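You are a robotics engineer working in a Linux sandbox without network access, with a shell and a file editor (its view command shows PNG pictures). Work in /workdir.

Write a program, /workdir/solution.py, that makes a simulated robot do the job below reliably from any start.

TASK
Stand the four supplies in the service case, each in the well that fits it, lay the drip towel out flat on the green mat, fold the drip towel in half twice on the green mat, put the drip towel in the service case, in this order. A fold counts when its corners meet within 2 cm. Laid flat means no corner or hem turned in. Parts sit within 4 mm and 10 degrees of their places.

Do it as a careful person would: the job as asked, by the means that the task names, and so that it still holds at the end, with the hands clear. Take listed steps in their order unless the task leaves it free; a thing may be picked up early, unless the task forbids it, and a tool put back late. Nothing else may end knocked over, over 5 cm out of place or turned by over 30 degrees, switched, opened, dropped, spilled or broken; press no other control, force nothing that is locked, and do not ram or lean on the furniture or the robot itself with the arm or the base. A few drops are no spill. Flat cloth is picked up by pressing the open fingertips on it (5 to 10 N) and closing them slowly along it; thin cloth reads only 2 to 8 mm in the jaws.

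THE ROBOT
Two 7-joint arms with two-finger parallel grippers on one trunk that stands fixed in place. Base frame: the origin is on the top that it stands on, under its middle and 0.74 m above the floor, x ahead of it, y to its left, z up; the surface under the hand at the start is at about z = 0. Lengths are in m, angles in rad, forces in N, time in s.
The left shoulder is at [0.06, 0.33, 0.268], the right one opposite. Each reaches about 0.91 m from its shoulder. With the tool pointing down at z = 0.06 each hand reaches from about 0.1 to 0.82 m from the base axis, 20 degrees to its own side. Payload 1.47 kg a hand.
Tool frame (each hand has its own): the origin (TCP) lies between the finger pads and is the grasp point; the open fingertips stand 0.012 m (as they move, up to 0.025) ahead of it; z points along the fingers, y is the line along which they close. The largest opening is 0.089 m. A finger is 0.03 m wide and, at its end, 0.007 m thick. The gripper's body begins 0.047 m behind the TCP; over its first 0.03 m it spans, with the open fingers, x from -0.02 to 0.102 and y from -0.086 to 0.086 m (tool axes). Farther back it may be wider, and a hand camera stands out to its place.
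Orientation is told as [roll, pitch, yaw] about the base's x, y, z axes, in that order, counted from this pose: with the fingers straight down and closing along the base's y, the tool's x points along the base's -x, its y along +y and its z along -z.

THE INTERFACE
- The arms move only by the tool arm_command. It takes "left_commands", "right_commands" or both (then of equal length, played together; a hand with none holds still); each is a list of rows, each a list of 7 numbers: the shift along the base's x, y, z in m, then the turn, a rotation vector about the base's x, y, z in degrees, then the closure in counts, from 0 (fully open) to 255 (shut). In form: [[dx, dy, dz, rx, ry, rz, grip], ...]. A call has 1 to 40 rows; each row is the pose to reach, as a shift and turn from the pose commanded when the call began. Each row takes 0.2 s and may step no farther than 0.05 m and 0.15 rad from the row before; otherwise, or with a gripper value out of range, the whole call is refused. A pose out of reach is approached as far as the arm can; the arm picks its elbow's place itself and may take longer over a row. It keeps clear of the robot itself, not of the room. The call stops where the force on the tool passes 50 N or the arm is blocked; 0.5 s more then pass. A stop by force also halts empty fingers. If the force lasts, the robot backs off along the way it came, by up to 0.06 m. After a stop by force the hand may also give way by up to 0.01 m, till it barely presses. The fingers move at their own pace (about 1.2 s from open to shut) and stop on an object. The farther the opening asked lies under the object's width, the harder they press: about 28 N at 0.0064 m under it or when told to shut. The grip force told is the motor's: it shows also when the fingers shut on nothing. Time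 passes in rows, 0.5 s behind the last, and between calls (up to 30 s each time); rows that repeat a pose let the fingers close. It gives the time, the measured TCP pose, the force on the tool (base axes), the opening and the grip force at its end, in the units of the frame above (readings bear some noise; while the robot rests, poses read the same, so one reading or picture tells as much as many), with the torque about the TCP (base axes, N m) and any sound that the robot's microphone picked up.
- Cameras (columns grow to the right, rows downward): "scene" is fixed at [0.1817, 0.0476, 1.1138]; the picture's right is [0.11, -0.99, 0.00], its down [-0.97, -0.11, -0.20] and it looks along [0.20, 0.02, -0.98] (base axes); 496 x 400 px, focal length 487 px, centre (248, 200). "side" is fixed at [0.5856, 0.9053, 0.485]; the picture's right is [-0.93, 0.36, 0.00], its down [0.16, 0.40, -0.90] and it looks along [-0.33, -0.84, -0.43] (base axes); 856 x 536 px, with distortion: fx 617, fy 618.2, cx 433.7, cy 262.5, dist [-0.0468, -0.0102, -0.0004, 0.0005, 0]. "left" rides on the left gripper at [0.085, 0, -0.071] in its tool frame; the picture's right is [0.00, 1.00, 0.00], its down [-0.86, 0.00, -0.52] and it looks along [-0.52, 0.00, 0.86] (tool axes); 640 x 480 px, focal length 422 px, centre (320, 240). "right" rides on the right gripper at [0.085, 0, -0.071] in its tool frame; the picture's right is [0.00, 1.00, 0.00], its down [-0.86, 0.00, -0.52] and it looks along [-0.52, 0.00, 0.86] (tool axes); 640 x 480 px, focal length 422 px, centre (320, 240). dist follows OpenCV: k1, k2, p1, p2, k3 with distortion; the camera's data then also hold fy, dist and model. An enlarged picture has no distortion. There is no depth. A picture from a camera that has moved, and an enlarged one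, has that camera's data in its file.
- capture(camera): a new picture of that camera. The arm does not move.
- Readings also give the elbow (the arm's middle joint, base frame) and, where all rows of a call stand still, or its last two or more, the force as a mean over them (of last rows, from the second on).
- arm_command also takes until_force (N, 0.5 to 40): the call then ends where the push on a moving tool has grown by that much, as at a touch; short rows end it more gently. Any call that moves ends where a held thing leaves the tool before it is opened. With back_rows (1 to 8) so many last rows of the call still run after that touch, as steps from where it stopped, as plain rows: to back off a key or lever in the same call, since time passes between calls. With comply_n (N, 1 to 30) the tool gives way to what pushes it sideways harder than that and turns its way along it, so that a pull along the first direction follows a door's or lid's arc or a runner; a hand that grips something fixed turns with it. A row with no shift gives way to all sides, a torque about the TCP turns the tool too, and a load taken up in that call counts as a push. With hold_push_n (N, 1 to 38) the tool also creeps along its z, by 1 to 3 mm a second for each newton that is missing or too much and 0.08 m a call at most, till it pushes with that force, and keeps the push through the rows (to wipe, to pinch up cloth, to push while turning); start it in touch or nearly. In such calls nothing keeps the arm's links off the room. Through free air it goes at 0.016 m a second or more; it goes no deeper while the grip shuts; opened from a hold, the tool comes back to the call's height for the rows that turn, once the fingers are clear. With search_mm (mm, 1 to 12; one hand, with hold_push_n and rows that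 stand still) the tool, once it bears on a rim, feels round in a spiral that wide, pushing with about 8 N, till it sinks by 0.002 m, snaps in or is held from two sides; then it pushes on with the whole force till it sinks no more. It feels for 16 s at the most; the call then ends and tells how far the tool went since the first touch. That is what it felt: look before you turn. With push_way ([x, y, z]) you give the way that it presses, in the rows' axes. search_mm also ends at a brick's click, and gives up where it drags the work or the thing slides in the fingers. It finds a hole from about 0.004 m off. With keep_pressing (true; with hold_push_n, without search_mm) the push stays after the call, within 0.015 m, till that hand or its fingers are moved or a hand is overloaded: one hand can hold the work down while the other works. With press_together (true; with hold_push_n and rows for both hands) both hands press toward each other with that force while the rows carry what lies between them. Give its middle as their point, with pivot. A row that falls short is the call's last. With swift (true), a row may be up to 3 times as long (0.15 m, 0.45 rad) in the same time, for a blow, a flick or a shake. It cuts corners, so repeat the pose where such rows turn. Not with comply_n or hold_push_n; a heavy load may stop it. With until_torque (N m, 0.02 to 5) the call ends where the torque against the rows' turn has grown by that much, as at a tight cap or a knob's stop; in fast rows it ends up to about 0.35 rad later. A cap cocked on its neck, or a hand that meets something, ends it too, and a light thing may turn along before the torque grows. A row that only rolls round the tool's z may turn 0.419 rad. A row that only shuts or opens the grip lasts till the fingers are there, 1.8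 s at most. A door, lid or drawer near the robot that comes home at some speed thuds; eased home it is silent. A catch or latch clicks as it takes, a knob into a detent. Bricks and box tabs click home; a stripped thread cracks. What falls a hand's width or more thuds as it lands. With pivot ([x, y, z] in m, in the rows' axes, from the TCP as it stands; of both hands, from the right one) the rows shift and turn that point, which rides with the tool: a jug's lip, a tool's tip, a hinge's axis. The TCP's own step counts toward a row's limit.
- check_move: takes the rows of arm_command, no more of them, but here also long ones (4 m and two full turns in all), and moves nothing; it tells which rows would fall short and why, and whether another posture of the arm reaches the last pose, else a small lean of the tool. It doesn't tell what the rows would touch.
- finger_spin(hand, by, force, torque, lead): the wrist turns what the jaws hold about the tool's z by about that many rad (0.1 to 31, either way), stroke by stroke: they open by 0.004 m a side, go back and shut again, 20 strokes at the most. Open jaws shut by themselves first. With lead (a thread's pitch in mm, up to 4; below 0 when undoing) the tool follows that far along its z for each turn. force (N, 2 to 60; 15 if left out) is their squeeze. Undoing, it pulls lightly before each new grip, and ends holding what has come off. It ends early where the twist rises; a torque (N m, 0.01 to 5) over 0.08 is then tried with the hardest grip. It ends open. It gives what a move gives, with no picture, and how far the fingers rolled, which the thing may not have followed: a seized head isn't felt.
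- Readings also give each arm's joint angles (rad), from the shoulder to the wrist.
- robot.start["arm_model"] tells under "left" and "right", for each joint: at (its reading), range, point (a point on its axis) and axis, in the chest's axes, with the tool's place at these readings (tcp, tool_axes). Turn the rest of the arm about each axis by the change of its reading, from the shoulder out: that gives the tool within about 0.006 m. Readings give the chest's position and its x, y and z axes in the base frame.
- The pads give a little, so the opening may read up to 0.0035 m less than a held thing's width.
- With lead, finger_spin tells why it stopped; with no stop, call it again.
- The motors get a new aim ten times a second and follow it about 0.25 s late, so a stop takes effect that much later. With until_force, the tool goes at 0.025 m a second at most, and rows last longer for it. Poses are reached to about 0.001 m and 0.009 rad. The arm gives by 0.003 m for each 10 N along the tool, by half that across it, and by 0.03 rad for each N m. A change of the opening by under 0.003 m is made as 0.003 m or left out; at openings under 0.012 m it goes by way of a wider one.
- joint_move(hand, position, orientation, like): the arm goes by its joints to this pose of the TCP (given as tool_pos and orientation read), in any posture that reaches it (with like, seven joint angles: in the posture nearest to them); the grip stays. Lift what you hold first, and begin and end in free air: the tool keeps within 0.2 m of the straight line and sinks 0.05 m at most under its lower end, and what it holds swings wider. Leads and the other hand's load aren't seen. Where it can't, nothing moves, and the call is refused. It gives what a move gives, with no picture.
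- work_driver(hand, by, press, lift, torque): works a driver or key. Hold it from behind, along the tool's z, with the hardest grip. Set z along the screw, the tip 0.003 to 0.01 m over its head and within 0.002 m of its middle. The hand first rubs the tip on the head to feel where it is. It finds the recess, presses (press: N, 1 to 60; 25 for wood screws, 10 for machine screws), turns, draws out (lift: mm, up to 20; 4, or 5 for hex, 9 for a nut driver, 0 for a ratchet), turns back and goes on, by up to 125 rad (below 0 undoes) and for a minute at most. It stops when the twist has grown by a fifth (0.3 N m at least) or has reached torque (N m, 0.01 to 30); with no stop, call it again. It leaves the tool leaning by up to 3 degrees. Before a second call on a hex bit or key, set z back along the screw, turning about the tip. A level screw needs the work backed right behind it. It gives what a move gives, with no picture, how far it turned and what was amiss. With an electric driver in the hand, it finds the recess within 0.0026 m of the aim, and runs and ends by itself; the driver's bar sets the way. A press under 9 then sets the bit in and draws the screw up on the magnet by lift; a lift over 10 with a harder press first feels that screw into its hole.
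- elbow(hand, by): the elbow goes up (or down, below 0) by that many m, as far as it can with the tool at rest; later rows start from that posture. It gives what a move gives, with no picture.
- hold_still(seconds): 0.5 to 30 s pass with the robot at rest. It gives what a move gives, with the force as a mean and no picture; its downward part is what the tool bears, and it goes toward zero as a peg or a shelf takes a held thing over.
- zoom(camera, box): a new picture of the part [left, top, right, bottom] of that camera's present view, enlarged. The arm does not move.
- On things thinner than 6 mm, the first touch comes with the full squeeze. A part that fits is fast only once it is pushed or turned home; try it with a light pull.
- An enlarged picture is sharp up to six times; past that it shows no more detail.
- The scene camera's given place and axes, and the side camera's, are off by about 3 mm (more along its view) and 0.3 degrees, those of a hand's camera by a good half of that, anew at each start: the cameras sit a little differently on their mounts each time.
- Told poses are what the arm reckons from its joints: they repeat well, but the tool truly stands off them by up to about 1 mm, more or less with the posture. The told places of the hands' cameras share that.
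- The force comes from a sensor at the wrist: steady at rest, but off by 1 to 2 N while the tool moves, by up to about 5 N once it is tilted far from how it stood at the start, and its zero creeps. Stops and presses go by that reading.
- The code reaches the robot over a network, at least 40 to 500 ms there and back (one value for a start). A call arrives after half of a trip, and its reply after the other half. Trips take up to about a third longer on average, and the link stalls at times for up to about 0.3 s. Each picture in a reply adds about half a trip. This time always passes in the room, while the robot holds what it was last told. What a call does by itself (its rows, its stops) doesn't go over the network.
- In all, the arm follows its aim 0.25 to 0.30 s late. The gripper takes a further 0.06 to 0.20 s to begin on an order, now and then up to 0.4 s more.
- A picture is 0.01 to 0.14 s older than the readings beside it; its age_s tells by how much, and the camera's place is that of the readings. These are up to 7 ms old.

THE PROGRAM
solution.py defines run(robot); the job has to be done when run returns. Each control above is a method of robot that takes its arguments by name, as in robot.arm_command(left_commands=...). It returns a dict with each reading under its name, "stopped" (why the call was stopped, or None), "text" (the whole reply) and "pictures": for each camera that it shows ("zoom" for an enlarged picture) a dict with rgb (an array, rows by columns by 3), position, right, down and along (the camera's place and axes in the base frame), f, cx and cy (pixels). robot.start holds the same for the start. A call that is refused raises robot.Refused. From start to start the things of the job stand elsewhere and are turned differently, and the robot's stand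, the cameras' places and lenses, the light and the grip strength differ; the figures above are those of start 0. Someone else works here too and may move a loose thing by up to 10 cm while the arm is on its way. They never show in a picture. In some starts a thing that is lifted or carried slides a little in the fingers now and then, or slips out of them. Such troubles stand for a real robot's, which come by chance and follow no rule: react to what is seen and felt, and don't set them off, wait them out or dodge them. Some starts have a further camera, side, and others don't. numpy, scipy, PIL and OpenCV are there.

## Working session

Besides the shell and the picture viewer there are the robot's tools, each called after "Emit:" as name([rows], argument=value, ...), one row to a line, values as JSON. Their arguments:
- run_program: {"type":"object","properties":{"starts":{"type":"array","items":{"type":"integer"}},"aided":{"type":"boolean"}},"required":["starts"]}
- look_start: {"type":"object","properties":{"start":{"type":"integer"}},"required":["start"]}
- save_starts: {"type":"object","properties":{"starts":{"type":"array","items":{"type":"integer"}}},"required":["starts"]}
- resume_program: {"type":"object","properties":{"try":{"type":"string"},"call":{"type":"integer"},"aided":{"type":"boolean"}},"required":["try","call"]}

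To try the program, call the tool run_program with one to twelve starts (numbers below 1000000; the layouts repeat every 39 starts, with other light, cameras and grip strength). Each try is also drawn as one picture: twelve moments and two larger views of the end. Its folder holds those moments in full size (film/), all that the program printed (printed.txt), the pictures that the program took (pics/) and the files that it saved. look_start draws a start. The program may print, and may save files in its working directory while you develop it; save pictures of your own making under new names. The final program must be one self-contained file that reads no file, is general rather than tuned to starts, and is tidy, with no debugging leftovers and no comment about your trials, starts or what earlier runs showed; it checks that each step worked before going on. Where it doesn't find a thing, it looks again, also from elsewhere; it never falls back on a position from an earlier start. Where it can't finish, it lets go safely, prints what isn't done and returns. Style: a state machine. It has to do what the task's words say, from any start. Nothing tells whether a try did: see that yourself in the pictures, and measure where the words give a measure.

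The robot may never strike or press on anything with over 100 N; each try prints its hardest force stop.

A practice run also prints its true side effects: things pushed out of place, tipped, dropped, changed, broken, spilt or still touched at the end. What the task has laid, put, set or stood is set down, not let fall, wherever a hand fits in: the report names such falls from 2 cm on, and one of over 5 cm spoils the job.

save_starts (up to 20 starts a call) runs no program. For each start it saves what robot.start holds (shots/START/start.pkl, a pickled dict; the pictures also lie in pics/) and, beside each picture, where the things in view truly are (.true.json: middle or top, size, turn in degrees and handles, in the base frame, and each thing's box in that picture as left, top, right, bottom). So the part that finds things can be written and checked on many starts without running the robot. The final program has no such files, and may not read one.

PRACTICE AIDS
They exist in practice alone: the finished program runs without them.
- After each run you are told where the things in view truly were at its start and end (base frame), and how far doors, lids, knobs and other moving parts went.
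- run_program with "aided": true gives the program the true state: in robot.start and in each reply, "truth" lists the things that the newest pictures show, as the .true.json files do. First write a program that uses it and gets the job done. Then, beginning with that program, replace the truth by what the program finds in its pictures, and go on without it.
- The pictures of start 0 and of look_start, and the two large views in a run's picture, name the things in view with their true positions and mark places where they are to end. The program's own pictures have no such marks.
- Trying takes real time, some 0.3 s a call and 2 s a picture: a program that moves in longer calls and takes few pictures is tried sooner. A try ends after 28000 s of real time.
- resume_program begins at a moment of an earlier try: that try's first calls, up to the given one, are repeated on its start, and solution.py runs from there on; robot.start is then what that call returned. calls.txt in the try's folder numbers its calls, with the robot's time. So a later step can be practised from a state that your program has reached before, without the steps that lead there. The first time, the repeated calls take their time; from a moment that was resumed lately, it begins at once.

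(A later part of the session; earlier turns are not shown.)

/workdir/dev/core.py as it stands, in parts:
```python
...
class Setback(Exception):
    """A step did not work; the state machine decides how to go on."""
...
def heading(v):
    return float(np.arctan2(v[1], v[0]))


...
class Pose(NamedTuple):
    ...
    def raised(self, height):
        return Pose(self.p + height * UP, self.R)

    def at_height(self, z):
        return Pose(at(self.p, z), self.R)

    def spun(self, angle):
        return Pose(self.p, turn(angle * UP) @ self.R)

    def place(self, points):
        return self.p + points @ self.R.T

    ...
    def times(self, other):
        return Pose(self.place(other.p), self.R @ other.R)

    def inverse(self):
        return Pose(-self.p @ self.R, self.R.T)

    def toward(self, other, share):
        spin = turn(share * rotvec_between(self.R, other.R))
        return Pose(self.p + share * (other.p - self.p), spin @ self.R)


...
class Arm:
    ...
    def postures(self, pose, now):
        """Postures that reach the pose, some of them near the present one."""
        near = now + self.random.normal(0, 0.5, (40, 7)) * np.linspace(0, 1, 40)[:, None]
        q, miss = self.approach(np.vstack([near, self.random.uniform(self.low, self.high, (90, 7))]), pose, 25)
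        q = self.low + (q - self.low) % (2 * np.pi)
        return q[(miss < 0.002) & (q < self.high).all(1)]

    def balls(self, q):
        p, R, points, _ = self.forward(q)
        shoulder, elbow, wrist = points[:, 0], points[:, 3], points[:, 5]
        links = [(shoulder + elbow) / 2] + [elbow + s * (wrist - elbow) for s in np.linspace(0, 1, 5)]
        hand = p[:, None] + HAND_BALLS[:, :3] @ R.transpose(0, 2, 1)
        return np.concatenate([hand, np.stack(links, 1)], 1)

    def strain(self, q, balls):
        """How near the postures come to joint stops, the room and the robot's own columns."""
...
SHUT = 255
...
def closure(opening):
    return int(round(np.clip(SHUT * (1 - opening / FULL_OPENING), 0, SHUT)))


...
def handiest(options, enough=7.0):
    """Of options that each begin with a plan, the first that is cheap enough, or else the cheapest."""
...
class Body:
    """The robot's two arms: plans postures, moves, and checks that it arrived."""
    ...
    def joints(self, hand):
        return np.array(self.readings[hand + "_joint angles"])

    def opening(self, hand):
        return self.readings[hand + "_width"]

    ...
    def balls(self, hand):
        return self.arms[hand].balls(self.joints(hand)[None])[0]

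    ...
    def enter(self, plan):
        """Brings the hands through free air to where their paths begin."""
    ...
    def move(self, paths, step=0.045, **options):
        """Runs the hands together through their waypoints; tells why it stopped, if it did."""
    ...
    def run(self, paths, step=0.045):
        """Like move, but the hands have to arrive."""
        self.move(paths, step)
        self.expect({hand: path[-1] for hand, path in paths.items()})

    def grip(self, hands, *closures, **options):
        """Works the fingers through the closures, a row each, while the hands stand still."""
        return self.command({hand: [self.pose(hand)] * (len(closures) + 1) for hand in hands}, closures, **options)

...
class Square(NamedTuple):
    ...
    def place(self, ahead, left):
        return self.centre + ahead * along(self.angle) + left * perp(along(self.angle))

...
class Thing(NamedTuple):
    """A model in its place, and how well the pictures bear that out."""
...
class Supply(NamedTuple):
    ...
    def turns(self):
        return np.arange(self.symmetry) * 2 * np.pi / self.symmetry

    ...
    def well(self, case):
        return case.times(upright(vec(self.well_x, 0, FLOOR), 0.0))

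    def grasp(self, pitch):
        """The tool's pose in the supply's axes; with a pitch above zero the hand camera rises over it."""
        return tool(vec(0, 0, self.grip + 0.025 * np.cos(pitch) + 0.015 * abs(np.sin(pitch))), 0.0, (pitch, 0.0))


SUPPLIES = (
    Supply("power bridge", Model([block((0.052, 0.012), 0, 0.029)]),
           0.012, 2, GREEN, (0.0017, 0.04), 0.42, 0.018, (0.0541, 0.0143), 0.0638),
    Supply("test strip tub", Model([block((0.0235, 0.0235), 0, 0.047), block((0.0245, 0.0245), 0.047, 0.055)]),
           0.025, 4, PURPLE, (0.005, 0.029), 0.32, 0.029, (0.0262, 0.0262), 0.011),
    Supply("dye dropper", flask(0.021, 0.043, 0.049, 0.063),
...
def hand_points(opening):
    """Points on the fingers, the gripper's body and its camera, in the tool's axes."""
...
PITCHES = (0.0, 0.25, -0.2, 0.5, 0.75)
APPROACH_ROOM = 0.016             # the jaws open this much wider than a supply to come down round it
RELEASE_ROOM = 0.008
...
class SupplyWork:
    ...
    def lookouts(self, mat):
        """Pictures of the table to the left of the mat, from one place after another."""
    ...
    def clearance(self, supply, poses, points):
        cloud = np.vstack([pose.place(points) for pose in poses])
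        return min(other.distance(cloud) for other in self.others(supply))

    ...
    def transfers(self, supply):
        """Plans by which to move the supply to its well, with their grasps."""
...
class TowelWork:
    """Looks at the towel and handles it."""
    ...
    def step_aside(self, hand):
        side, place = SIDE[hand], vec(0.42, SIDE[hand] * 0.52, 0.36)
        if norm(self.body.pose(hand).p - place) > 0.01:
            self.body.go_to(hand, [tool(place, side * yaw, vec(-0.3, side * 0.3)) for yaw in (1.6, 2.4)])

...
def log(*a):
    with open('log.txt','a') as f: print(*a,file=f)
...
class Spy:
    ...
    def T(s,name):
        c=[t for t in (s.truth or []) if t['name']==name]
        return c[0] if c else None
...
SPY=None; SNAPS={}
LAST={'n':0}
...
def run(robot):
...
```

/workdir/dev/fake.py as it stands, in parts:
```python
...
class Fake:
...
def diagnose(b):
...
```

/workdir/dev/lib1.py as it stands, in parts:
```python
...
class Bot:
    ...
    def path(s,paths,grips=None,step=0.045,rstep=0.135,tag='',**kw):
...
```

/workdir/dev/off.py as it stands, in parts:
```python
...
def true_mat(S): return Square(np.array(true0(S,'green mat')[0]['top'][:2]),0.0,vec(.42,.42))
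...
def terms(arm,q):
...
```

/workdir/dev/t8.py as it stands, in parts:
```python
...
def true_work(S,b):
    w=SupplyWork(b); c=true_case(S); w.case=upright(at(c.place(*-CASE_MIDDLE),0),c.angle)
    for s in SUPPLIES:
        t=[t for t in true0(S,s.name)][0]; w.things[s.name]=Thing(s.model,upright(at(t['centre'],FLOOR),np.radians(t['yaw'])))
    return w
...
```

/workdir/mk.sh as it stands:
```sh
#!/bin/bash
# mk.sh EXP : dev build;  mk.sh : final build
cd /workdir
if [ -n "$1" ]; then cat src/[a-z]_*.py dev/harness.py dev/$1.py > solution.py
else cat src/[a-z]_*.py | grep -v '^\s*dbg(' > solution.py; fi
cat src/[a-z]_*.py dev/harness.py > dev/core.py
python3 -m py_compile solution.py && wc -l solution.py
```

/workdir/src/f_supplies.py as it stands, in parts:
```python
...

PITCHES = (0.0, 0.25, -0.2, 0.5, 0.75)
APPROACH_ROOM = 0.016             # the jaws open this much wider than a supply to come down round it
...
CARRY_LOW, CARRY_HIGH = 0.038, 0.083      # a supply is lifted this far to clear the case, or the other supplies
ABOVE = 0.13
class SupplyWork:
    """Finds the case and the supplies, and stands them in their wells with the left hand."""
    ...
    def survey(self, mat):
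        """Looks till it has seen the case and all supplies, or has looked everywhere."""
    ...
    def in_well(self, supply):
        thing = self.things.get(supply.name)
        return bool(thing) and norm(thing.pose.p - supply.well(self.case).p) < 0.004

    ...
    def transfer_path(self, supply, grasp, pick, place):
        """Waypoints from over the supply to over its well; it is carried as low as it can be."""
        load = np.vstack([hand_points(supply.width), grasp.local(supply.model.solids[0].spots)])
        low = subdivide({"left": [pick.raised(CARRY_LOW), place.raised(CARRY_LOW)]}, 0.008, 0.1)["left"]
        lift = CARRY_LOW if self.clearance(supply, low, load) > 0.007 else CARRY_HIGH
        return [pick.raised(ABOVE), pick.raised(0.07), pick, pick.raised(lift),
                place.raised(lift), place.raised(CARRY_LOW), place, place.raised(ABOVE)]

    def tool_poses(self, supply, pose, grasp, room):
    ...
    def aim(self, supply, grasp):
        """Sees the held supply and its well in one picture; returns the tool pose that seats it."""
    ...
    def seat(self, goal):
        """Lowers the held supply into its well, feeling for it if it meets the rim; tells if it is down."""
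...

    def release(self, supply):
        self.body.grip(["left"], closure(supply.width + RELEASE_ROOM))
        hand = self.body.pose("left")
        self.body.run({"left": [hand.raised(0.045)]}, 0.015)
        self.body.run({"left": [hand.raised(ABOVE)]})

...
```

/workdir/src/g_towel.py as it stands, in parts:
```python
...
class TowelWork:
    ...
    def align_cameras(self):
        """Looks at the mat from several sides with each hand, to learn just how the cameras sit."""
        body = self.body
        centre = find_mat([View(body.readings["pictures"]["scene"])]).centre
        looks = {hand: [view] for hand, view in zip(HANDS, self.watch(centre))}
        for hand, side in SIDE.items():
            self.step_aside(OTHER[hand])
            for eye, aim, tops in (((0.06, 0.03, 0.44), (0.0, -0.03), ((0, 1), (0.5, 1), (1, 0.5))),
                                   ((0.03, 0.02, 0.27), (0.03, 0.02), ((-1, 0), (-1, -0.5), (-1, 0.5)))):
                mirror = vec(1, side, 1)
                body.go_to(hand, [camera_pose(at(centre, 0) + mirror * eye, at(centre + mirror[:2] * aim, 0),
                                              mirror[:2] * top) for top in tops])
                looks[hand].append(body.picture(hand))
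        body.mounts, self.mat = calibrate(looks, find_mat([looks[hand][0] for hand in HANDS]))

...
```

```bash
cd /workdir/dev; cat > t9.py <<'E'
from t8 import *
for S in map(int,sys.argv[1:]):
    R=Fake(S); b=Body(R); tw=TowelWork(b); tw.step_aside('right'); w=true_work(S,b); b.picture=lambda h:None; next(w.lookouts(true_mat(S)))
    s=SUPPLIES[0]; print(S,'well',s.well(w.case).p,np.degrees(heading(w.case.R[:,0])),'stand',w.things[s.name].pose.p,np.degrees(heading(w.things[s.name].pose.R[:,0])))
    arm=b.arms['left']
    for pitch in PITCHES+(0.95,-0.4,-0.6):
        g=s.grasp(pitch); o=[]
        for pose,room in ((s.well(w.case),RELEASE_ROOM),(w.things[s.name].pose,APPROACH_ROOM+0.004)):
          for t in s.turns():
            held=pose.spun(t).times(g); cl=w.clearance(s,[held,held.raised(0.02)],hand_points(s.width+room)); q=arm.postures(held,b.joints('left'))
            if len(q):
                st=arm.strain(q,arm.balls(q)); T=terms(arm,q[[np.argsort(st)[len(st)//7]]]); o.append(f"cl{cl*1000:.0f} n{len(q)} {np.percentile(st,15):.1f} "+' '.join(f'{k}:{v[0]:.1f}' for k,v in T.items() if v[0]>0.3))
            else: o.append('noIK')
        print(pitch,' | '.join(o))
E
python3 t9.py 35 14 38
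```

```text
35 well [0.199 0.299 0.004] -115.0 stand [0.551 0.342 0.004] 140.0
0.0 cl3 n21 2003.0 q4max:1001.5 col0:1001.3 | cl3 n13 2002.8 q4max:1001.4 col0:1001.3 | cl8 n81 0.0  | cl8 n71 0.0 
0.25 cl3 n23 2003.1 q5:0.4 q4max:1001.2 col0:1001.4 | cl3 n22 1002.1 q4max:0.8 col0:1001.1 | cl6 n79 0.0  | cl7 n84 0.1 
-0.2 cl3 n16 1002.3 q4max:0.9 col0:1001.1 | cl3 n19 2003.4 q4max:1001.7 col0:1001.4 | cl7 n80 0.0  | cl7 n35 0.0 
0.5 cl3 n17 1002.9 q5:0.5 q4max:0.8 col0:1001.5 | cl3 n52 1.4 q4max:0.6 col0:0.8 | cl1 n88 0.0  | cl3 n61 0.1 
0.75 cl3 n33 1003.9 q4max:0.7 low:0.7 pole:0.8 col0:1001.4 | cl3 n53 2.0 q5:0.7 low:0.4 col0:0.6 | cl-5 n78 0.1  | cl1 n23 0.1 
0.95 cl3 n42 2002.9 q4max:1001.4 col0:1001.4 | cl3 n44 1.4 low:0.8 col0:0.5 | cl-3 n73 0.1  | cl-2 n28 0.1 
-0.4 cl3 n29 2.0 q7:0.5 q4max:0.5 col0:0.9 | cl3 n23 2002.9 q4max:1001.3 col0:1001.5 | cl4 n73 0.0  | cl3 n40 0.0 
-0.6 cl3 n51 1.4 q5:0.4 col0:0.7 | cl3 n20 1003.2 q4max:0.7 col0:1001.5 | cl2 n65 0.0  | cl-2 n48 0.0 
14 well [0.241 0.323 0.004] -89.99999999999999 stand [0.571 0.311 0.004] 142.0
0.0 cl3 n29 1.0 q4max:0.5 | cl3 n46 751.7 q5:0.6 q4max:0.4 | cl8 n83 0.0  | cl8 n78 0.1 
0.25 cl3 n52 0.6 q4max:0.3 | cl3 n64 0.8 q4max:0.5 | cl6 n78 0.0  | cl7 n85 0.2 
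-0.2 cl3 n37 0.8 q4max:0.4 | cl3 n64 451.6 q7:0.3 q4max:0.7 | cl7 n82 0.0  | cl7 n73 0.0 
0.5 cl3 n42 0.7 q4max:0.4 | cl3 n72 1.2 q4max:0.8 | cl1 n88 0.0  | cl3 n63 0.2 
0.75 cl3 n52 1.5 q1:0.6 low:0.6 | cl3 n69 1.4 q5:0.8 | cl-5 n79 0.1  | cl1 n26 0.1 
0.95 cl3 n66 0.5  | cl3 n53 1.1 back:0.5 | cl-3 n81 0.3  | cl-2 n77 0.3 
-0.4 cl3 n45 0.7  | cl3 n80 1001.9 q3:1001.1 | cl4 n67 0.0  | cl3 n73 0.0 
-0.6 cl3 n38 0.9 q4max:0.3 | cl3 n68 1002.2 q4max:1001.6 | cl2 n64 0.0  | cl-2 n75 0.0 
38 well [0.225 0.377 0.004] -89.99999999999999 stand [0.504 0.345 0.004] 140.0
0.0 cl3 n14 1.2 q4max:0.6 col0:0.4 | cl3 n13 1.6 q5:0.4 q4max:0.6 col0:0.4 | cl8 n81 0.0  | cl8 n80 0.0 
0.25 cl3 n26 1.4 q4max:0.9 col0:0.5 | cl3 n52 0.7 q4max:0.4 | cl6 n75 0.0  | cl7 n88 0.0 
-0.2 cl3 n50 0.9 q4max:0.3 | cl3 n17 1.4 q4max:0.8 col0:0.5 | cl7 n83 0.0  | cl7 n79 0.0 
0.5 cl3 n31 1.5 q4max:0.8 col0:0.6 | cl3 n78 1.4 q4max:0.4 back:0.6 | cl1 n91 0.0  | cl3 n75 0.1 
0.75 cl3 n68 2.2 q4max:0.8 low:0.7 col0:0.6 | cl3 n86 1.1 back:0.9 | cl-5 n83 0.0  | cl1 n54 0.1 
0.95 cl3 n69 1003.0 low:1002.2 col0:0.6 | cl3 n79 1.0 q7:0.5 q4max:0.5 | cl-3 n83 0.0  | cl-2 n40 0.2 
-0.4 cl3 n75 1.2 q3:0.7 | cl3 n20 1.5 q4max:0.6 col0:0.6 | cl4 n72 0.0  | cl3 n75 0.0 
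-0.6 cl3 n71 1.2 q7:0.8 | cl3 n22 1003.0 q4max:0.4 pole:1001.6 col0:0.6 | cl2 n66 0.0  | cl-2 n81 0.0 
```

```bash
cd /workdir/dev; cat > t9.py <<'E'
from t8 import *
core.PITCHES=(0.0, 0.25, -0.2, 0.5, -0.45, 0.75)
for S in map(int,sys.argv[1:]):
    R=Fake(S); b=Body(R); tw=TowelWork(b); tw.step_aside('right'); w=true_work(S,b); b.picture=lambda h:None; next(w.lookouts(true_mat(S)))
    diagnose(b); core.dbg=print
    for plan,g in w.transfers(SUPPLIES[0]): print(plan.cost)
    core.dbg=lambda *a:None
E
python3 t9.py 35 14 38
```

```text
transfer option 0.5
     left 0 row 13/21 at [0.269 0.307 0.089] {'q7': 0.7, 'q4max': 0.3, 'elbowy': 0.2, 'pole': 1002.1} crowd 0
   found {'left': 0}
1000.0
transfer option 0.75
2.687640987134503
transfer option -0.45
4.289560891146757
1000.0
transfer option 0.25
4.982276896238897
transfer option -0.2
4.03578028776245
transfer option 0.0
4.1446979936716914
transfer option 0.25
4.097363936952093
transfer option 0.5
     left 0 row 10/16 at [0.241 0.323 0.089] {'q4': 0.6, 'q4max': 1002.6, 'back': 0.6, 'col0': 0.9} crowd 0
   found {'left': 0}
1000.0
transfer option 0.5
     left 0 row 16/22 at [0.241 0.323 0.089] {'q2': 0.4, 'q4': 0.2, 'q7': 1001.7, 'q4max': 1001.6, 'low': 0.5, 'elbowy': 0.3, 'elbowz': 0.3, 'pole': 0.2, 'col0': 0.2} crowd 0
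   found {'left': 0}
1000.0
transfer option -0.45
3.3819599589980127
transfer option 0.75
   found {'left': 4}
1000.0
transfer option 0.75
     left 0 row 10/16 at [0.241 0.323 0.089] {'q4': 0.2, 'q4max': 1001.6, 'col0': 0.2} crowd 0
   found {'left': 0}
1000.0
transfer option 0.0
4.348776246029843
1000.0
transfer option 0.25
4.45016516846675
transfer option -0.2
3.96789662694066
transfer option 0.0
4.295262681023143
transfer option 0.5
     left 0 row 19/23 at [0.225 0.377 0.051] {'q2': 0.9, 'q7': 0.3, 'q4max': 1001.2, 'low': 1001.2, 'elbowy': 0.2, 'elbowz': 300.3, 'col0': 0.2} crowd 0
   found {'left': 0}
1000.0
transfer option -0.2
5.067065155991081
transfer option 0.25
4.639580978728404
transfer option 0.0
4.283473135685212
transfer option 0.5
     left 0 row 9/16 at [0.281 0.371 0.089] {'q4': 0.4, 'q4max': 1002.1, 'back': 1001.1, 'col0': 0.5} crowd 0
   found {'left': 0}
1000.0
transfer option -0.45
5.216171142532051
transfer option 0.75
1.343185386150923
transfer option 0.75
     left 0 row 9/15 at [0.225 0.377 0.089] {'q4': 0.7, 'q4max': 1003.0, 'col0': 1001.1} crowd 0
   found {'left': 0}
1000.0
transfer option -0.45
4.25154624031345
1000.0
```

```bash
cd /workdir; python3 - <<'E'
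s=open('src/f_supplies.py').read()
s=s.replace("PITCHES = (0.0, 0.25, -0.2, 0.5, 0.75)","PITCHES = (0.0, 0.25, -0.2, 0.5, 0.75, -0.45)")
s=s.replace('''        return [pick.raised(ABOVE), pick.raised(0.07), pick, pick.raised(lift),
                place.raised(lift), place.raised(CARRY_LOW), place, place.raised(ABOVE)]
''','''        return [pick.raised(ABOVE), pick.raised(0.07), pick, pick.raised(lift), place.raised(lift),
                place.raised(CARRY_LOW), place, place.raised(0.065), place.raised(ABOVE).toward(pick.raised(ABOVE), 0.5)]
''')
a=s.index("    def release(self, supply):")
s=s[:a]+'''    def release(self, supply, way_out):
        self.body.grip(["left"], closure(supply.width + RELEASE_ROOM))
        self.body.run({"left": [self.body.pose("left").raised(0.045)]}, 0.015)
        self.body.run({"left": way_out})

    def deliver(self, supply, grasp, path):
        body = self.body
        body.run({"left": [body.pose("left").at_height(path[3].p[2])]}, 0.02)
        body.run({"left": path[4:6]}, 0.025)
        for _ in range(3):
            if self.seat(self.aim(supply, grasp)):
                self.things[supply.name] = Thing(supply.model, body.pose("left").times(grasp.inverse()))
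                return self.release(supply, path[-2:])
            body.run({"left": [body.pose("left").at_height(path[5].p[2])]}, 0.015)
        raise Setback(f"the {supply.name} does not go into its well")

    def put_back(self, supply, pick):
        body, height = self.body, pick.p[2] + CARRY_HIGH
        body.move({"left": [body.pose("left").at_height(height), pick.at_height(height), pick.raised(0.012)]}, 0.025)
        body.move({"left": [pick.raised(-0.008)]}, 0.003, until_force=4.0)
        self.release(supply, [pick.raised(ABOVE)])

    def stand(self, supply):
        """Moves one supply to its well; if it does not go in, it goes back to where it stood."""
        body = self.body
        plan, grasp = handiest(self.transfers(supply), 1.5)
        body.enter(plan)
        grasp, pick = self.pick(supply, plan, grasp), body.pose("left")
        try:
            self.deliver(supply, grasp, plan.paths["left"])
        except Setback:
            if body.opening("left") > supply.width - 0.005 and body.grips["left"] == SHUT:
                self.put_back(supply, pick)
            raise
'''
open('src/f_supplies.py','w').write(s)

s=open('src/g_towel.py').read()
s=s.replace('''((0.03, 0.02, 0.27), (0.03, 0.02), ((-1, 0), (-1, -0.5), (-1, 0.5)))):''','''((0.07, 0.0, 0.31), (0.07, 0.0), ((1, 0), (1, 0.4), (-1, 0)))):''')
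open('src/g_towel.py','w').write(s)
E
cat > dev/exp19.py <<'E'
def sup_err(w):
    c=SPY.T('service case')
    for s in SUPPLIES:
        t=SPY.T(s.name)
        if t and s.name in w.things: log('   true',s.name,t['centre'],t['yaw'],t['tilt'],'err',np.round(1000*(w.things[s.name].pose.p[:2]-t['centre'][:2]),1))
def supplies(spy,b,tw):
    w=SupplyWork(b); tw.step_aside('right'); fails=0
    for i in range(9):
        try:
            spy.tag='survey'; w.survey(tw.mat); sup_err(w)
            todo=[s for s in SUPPLIES if s.name in w.things and not w.in_well(s)]
            log('todo',[s.name for s in todo],'seen',len(w.things))
            if not todo: break
            spy.tag=todo[0].name.split()[-1]; w.stand(todo[0]); log('STOOD',todo[0].name)
        except Setback as e:
            log('SETBACK',e); fails+=1
            b.grip(['left'],closure(b.opening('left')+0.01)); b.move({'left':[b.pose('left').at_height(max(0.17,b.pose('left').p[2]))]},0.02)
            if fails>2: break
    return w
def experiment(spy,S):
    b=Body(spy); tw=TowelWork(b); LAST['w']=tw; LAST['S']=S; spy.tag='cal'
    tw.align_cameras(); log('mat',tw.mat)
    supplies(spy,b,tw)
E
./mk.sh exp19; cd dev; (OMP_NUM_THREADS=1 python3 t8.py 0 4 10 14 24 38 > a.txt 2>&1 &  OMP_NUM_THREADS=1 python3 t8.py 9 13 27 29 35 25 > b.txt 2>&1; wait); sleep 5; cat a.txt b.txt; python3 t5.py 0 20 26 | cut -c1-60
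```

```text
1808 solution.py
0 power c0.9 p-0.50 L0.04 1s | test  c1.4 p0.45 L0.04 1s | dye d c0.6 p-0.75 L0.04 3s | inhib c0.8 p-0.75 L0.04 8s
4 power c1.3 p-0.50 L0.04 1s | test  c1.3 p-0.25 L0.04 2s | dye d c2.6 p0.00 L0.04 2s | inhib c0.8 p0.00 L0.04 1s
10 power c1.3 p-0.75 L0.04 1s | test  c1.0 p-0.50 L0.04 2s | dye d c0.4 p-0.50 L0.04 4s | inhib c1.7 p0.00 L0.04 2s
14 power c3.4 p0.45 L0.04 5s | test  c0.9 p0.20 L0.04 2s | dye d c1.5 p-0.25 L0.04 2s | inhib c1.0 p-0.25 L0.04 3s
24 power c3.0 p0.00 L0.04 1s | test  c0.4 p0.00 L0.04 1s | dye d c0.4 p0.00 L0.04 1s | inhib c0.2 p0.00 L0.04 1s
38 power c1.3 p-0.75 L0.04 5s | test  c0.5 p-0.75 L0.04 4s | dye d c0.9 p-0.50 L0.04 7s | inhib c0.8 p-0.50 L0.04 4s
9 power c0.9 p-0.75 L0.04 2s | test  c0.3 p-0.75 L0.04 2s | dye d c0.4 p-0.75 L0.04 3s | inhib c1.4 p-0.50 L0.04 4s
13 power c0.4 p-0.25 L0.04 1s | test  c1.3 p-0.25 L0.04 1s | dye d c1.1 p0.20 L0.04 3s | inhib c0.5 p-0.75 L0.04 7s
27 power c0.9 p-0.75 L0.04 1s | test  c0.8 p-0.50 L0.04 4s | dye d c1.1 p0.20 L0.04 3s | inhib c0.7 p-0.25 L0.04 2s
29 power c1.6 p-0.75 L0.04 5s | test  c0.5 p-0.75 L0.04 2s | dye d c0.6 p-0.75 L0.04 10s | inhib c1.2 p-0.50 L0.04 4s
35 power c2.7 p-0.75 L0.04 1s | test  c1.4 p0.45 L0.04 3s | dye d c1.4 p0.45 L0.04 5s | inhib c0.7 p-0.50 L0.04 8s
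25 power c1.0 p-0.50 L0.04 1s | test  c1.0 p-0.25 L0.04 3s | dye d c1.5 p0.00 L0.04 2s | inhib c0.6 p0.00 L0.04 1s
0 cal 0.6/1s | draw 0.7/3s end[-0.129 -0.098] | spV 1.0/2s |
20 cal 0.7/1s | draw 0.3/4s end[-0.08  -0.099] | spV 3.3/7s 
26 cal 1.2/1s | draw 1.3/2s end[-0.121 -0.098] | spV 1.2/8s 
```

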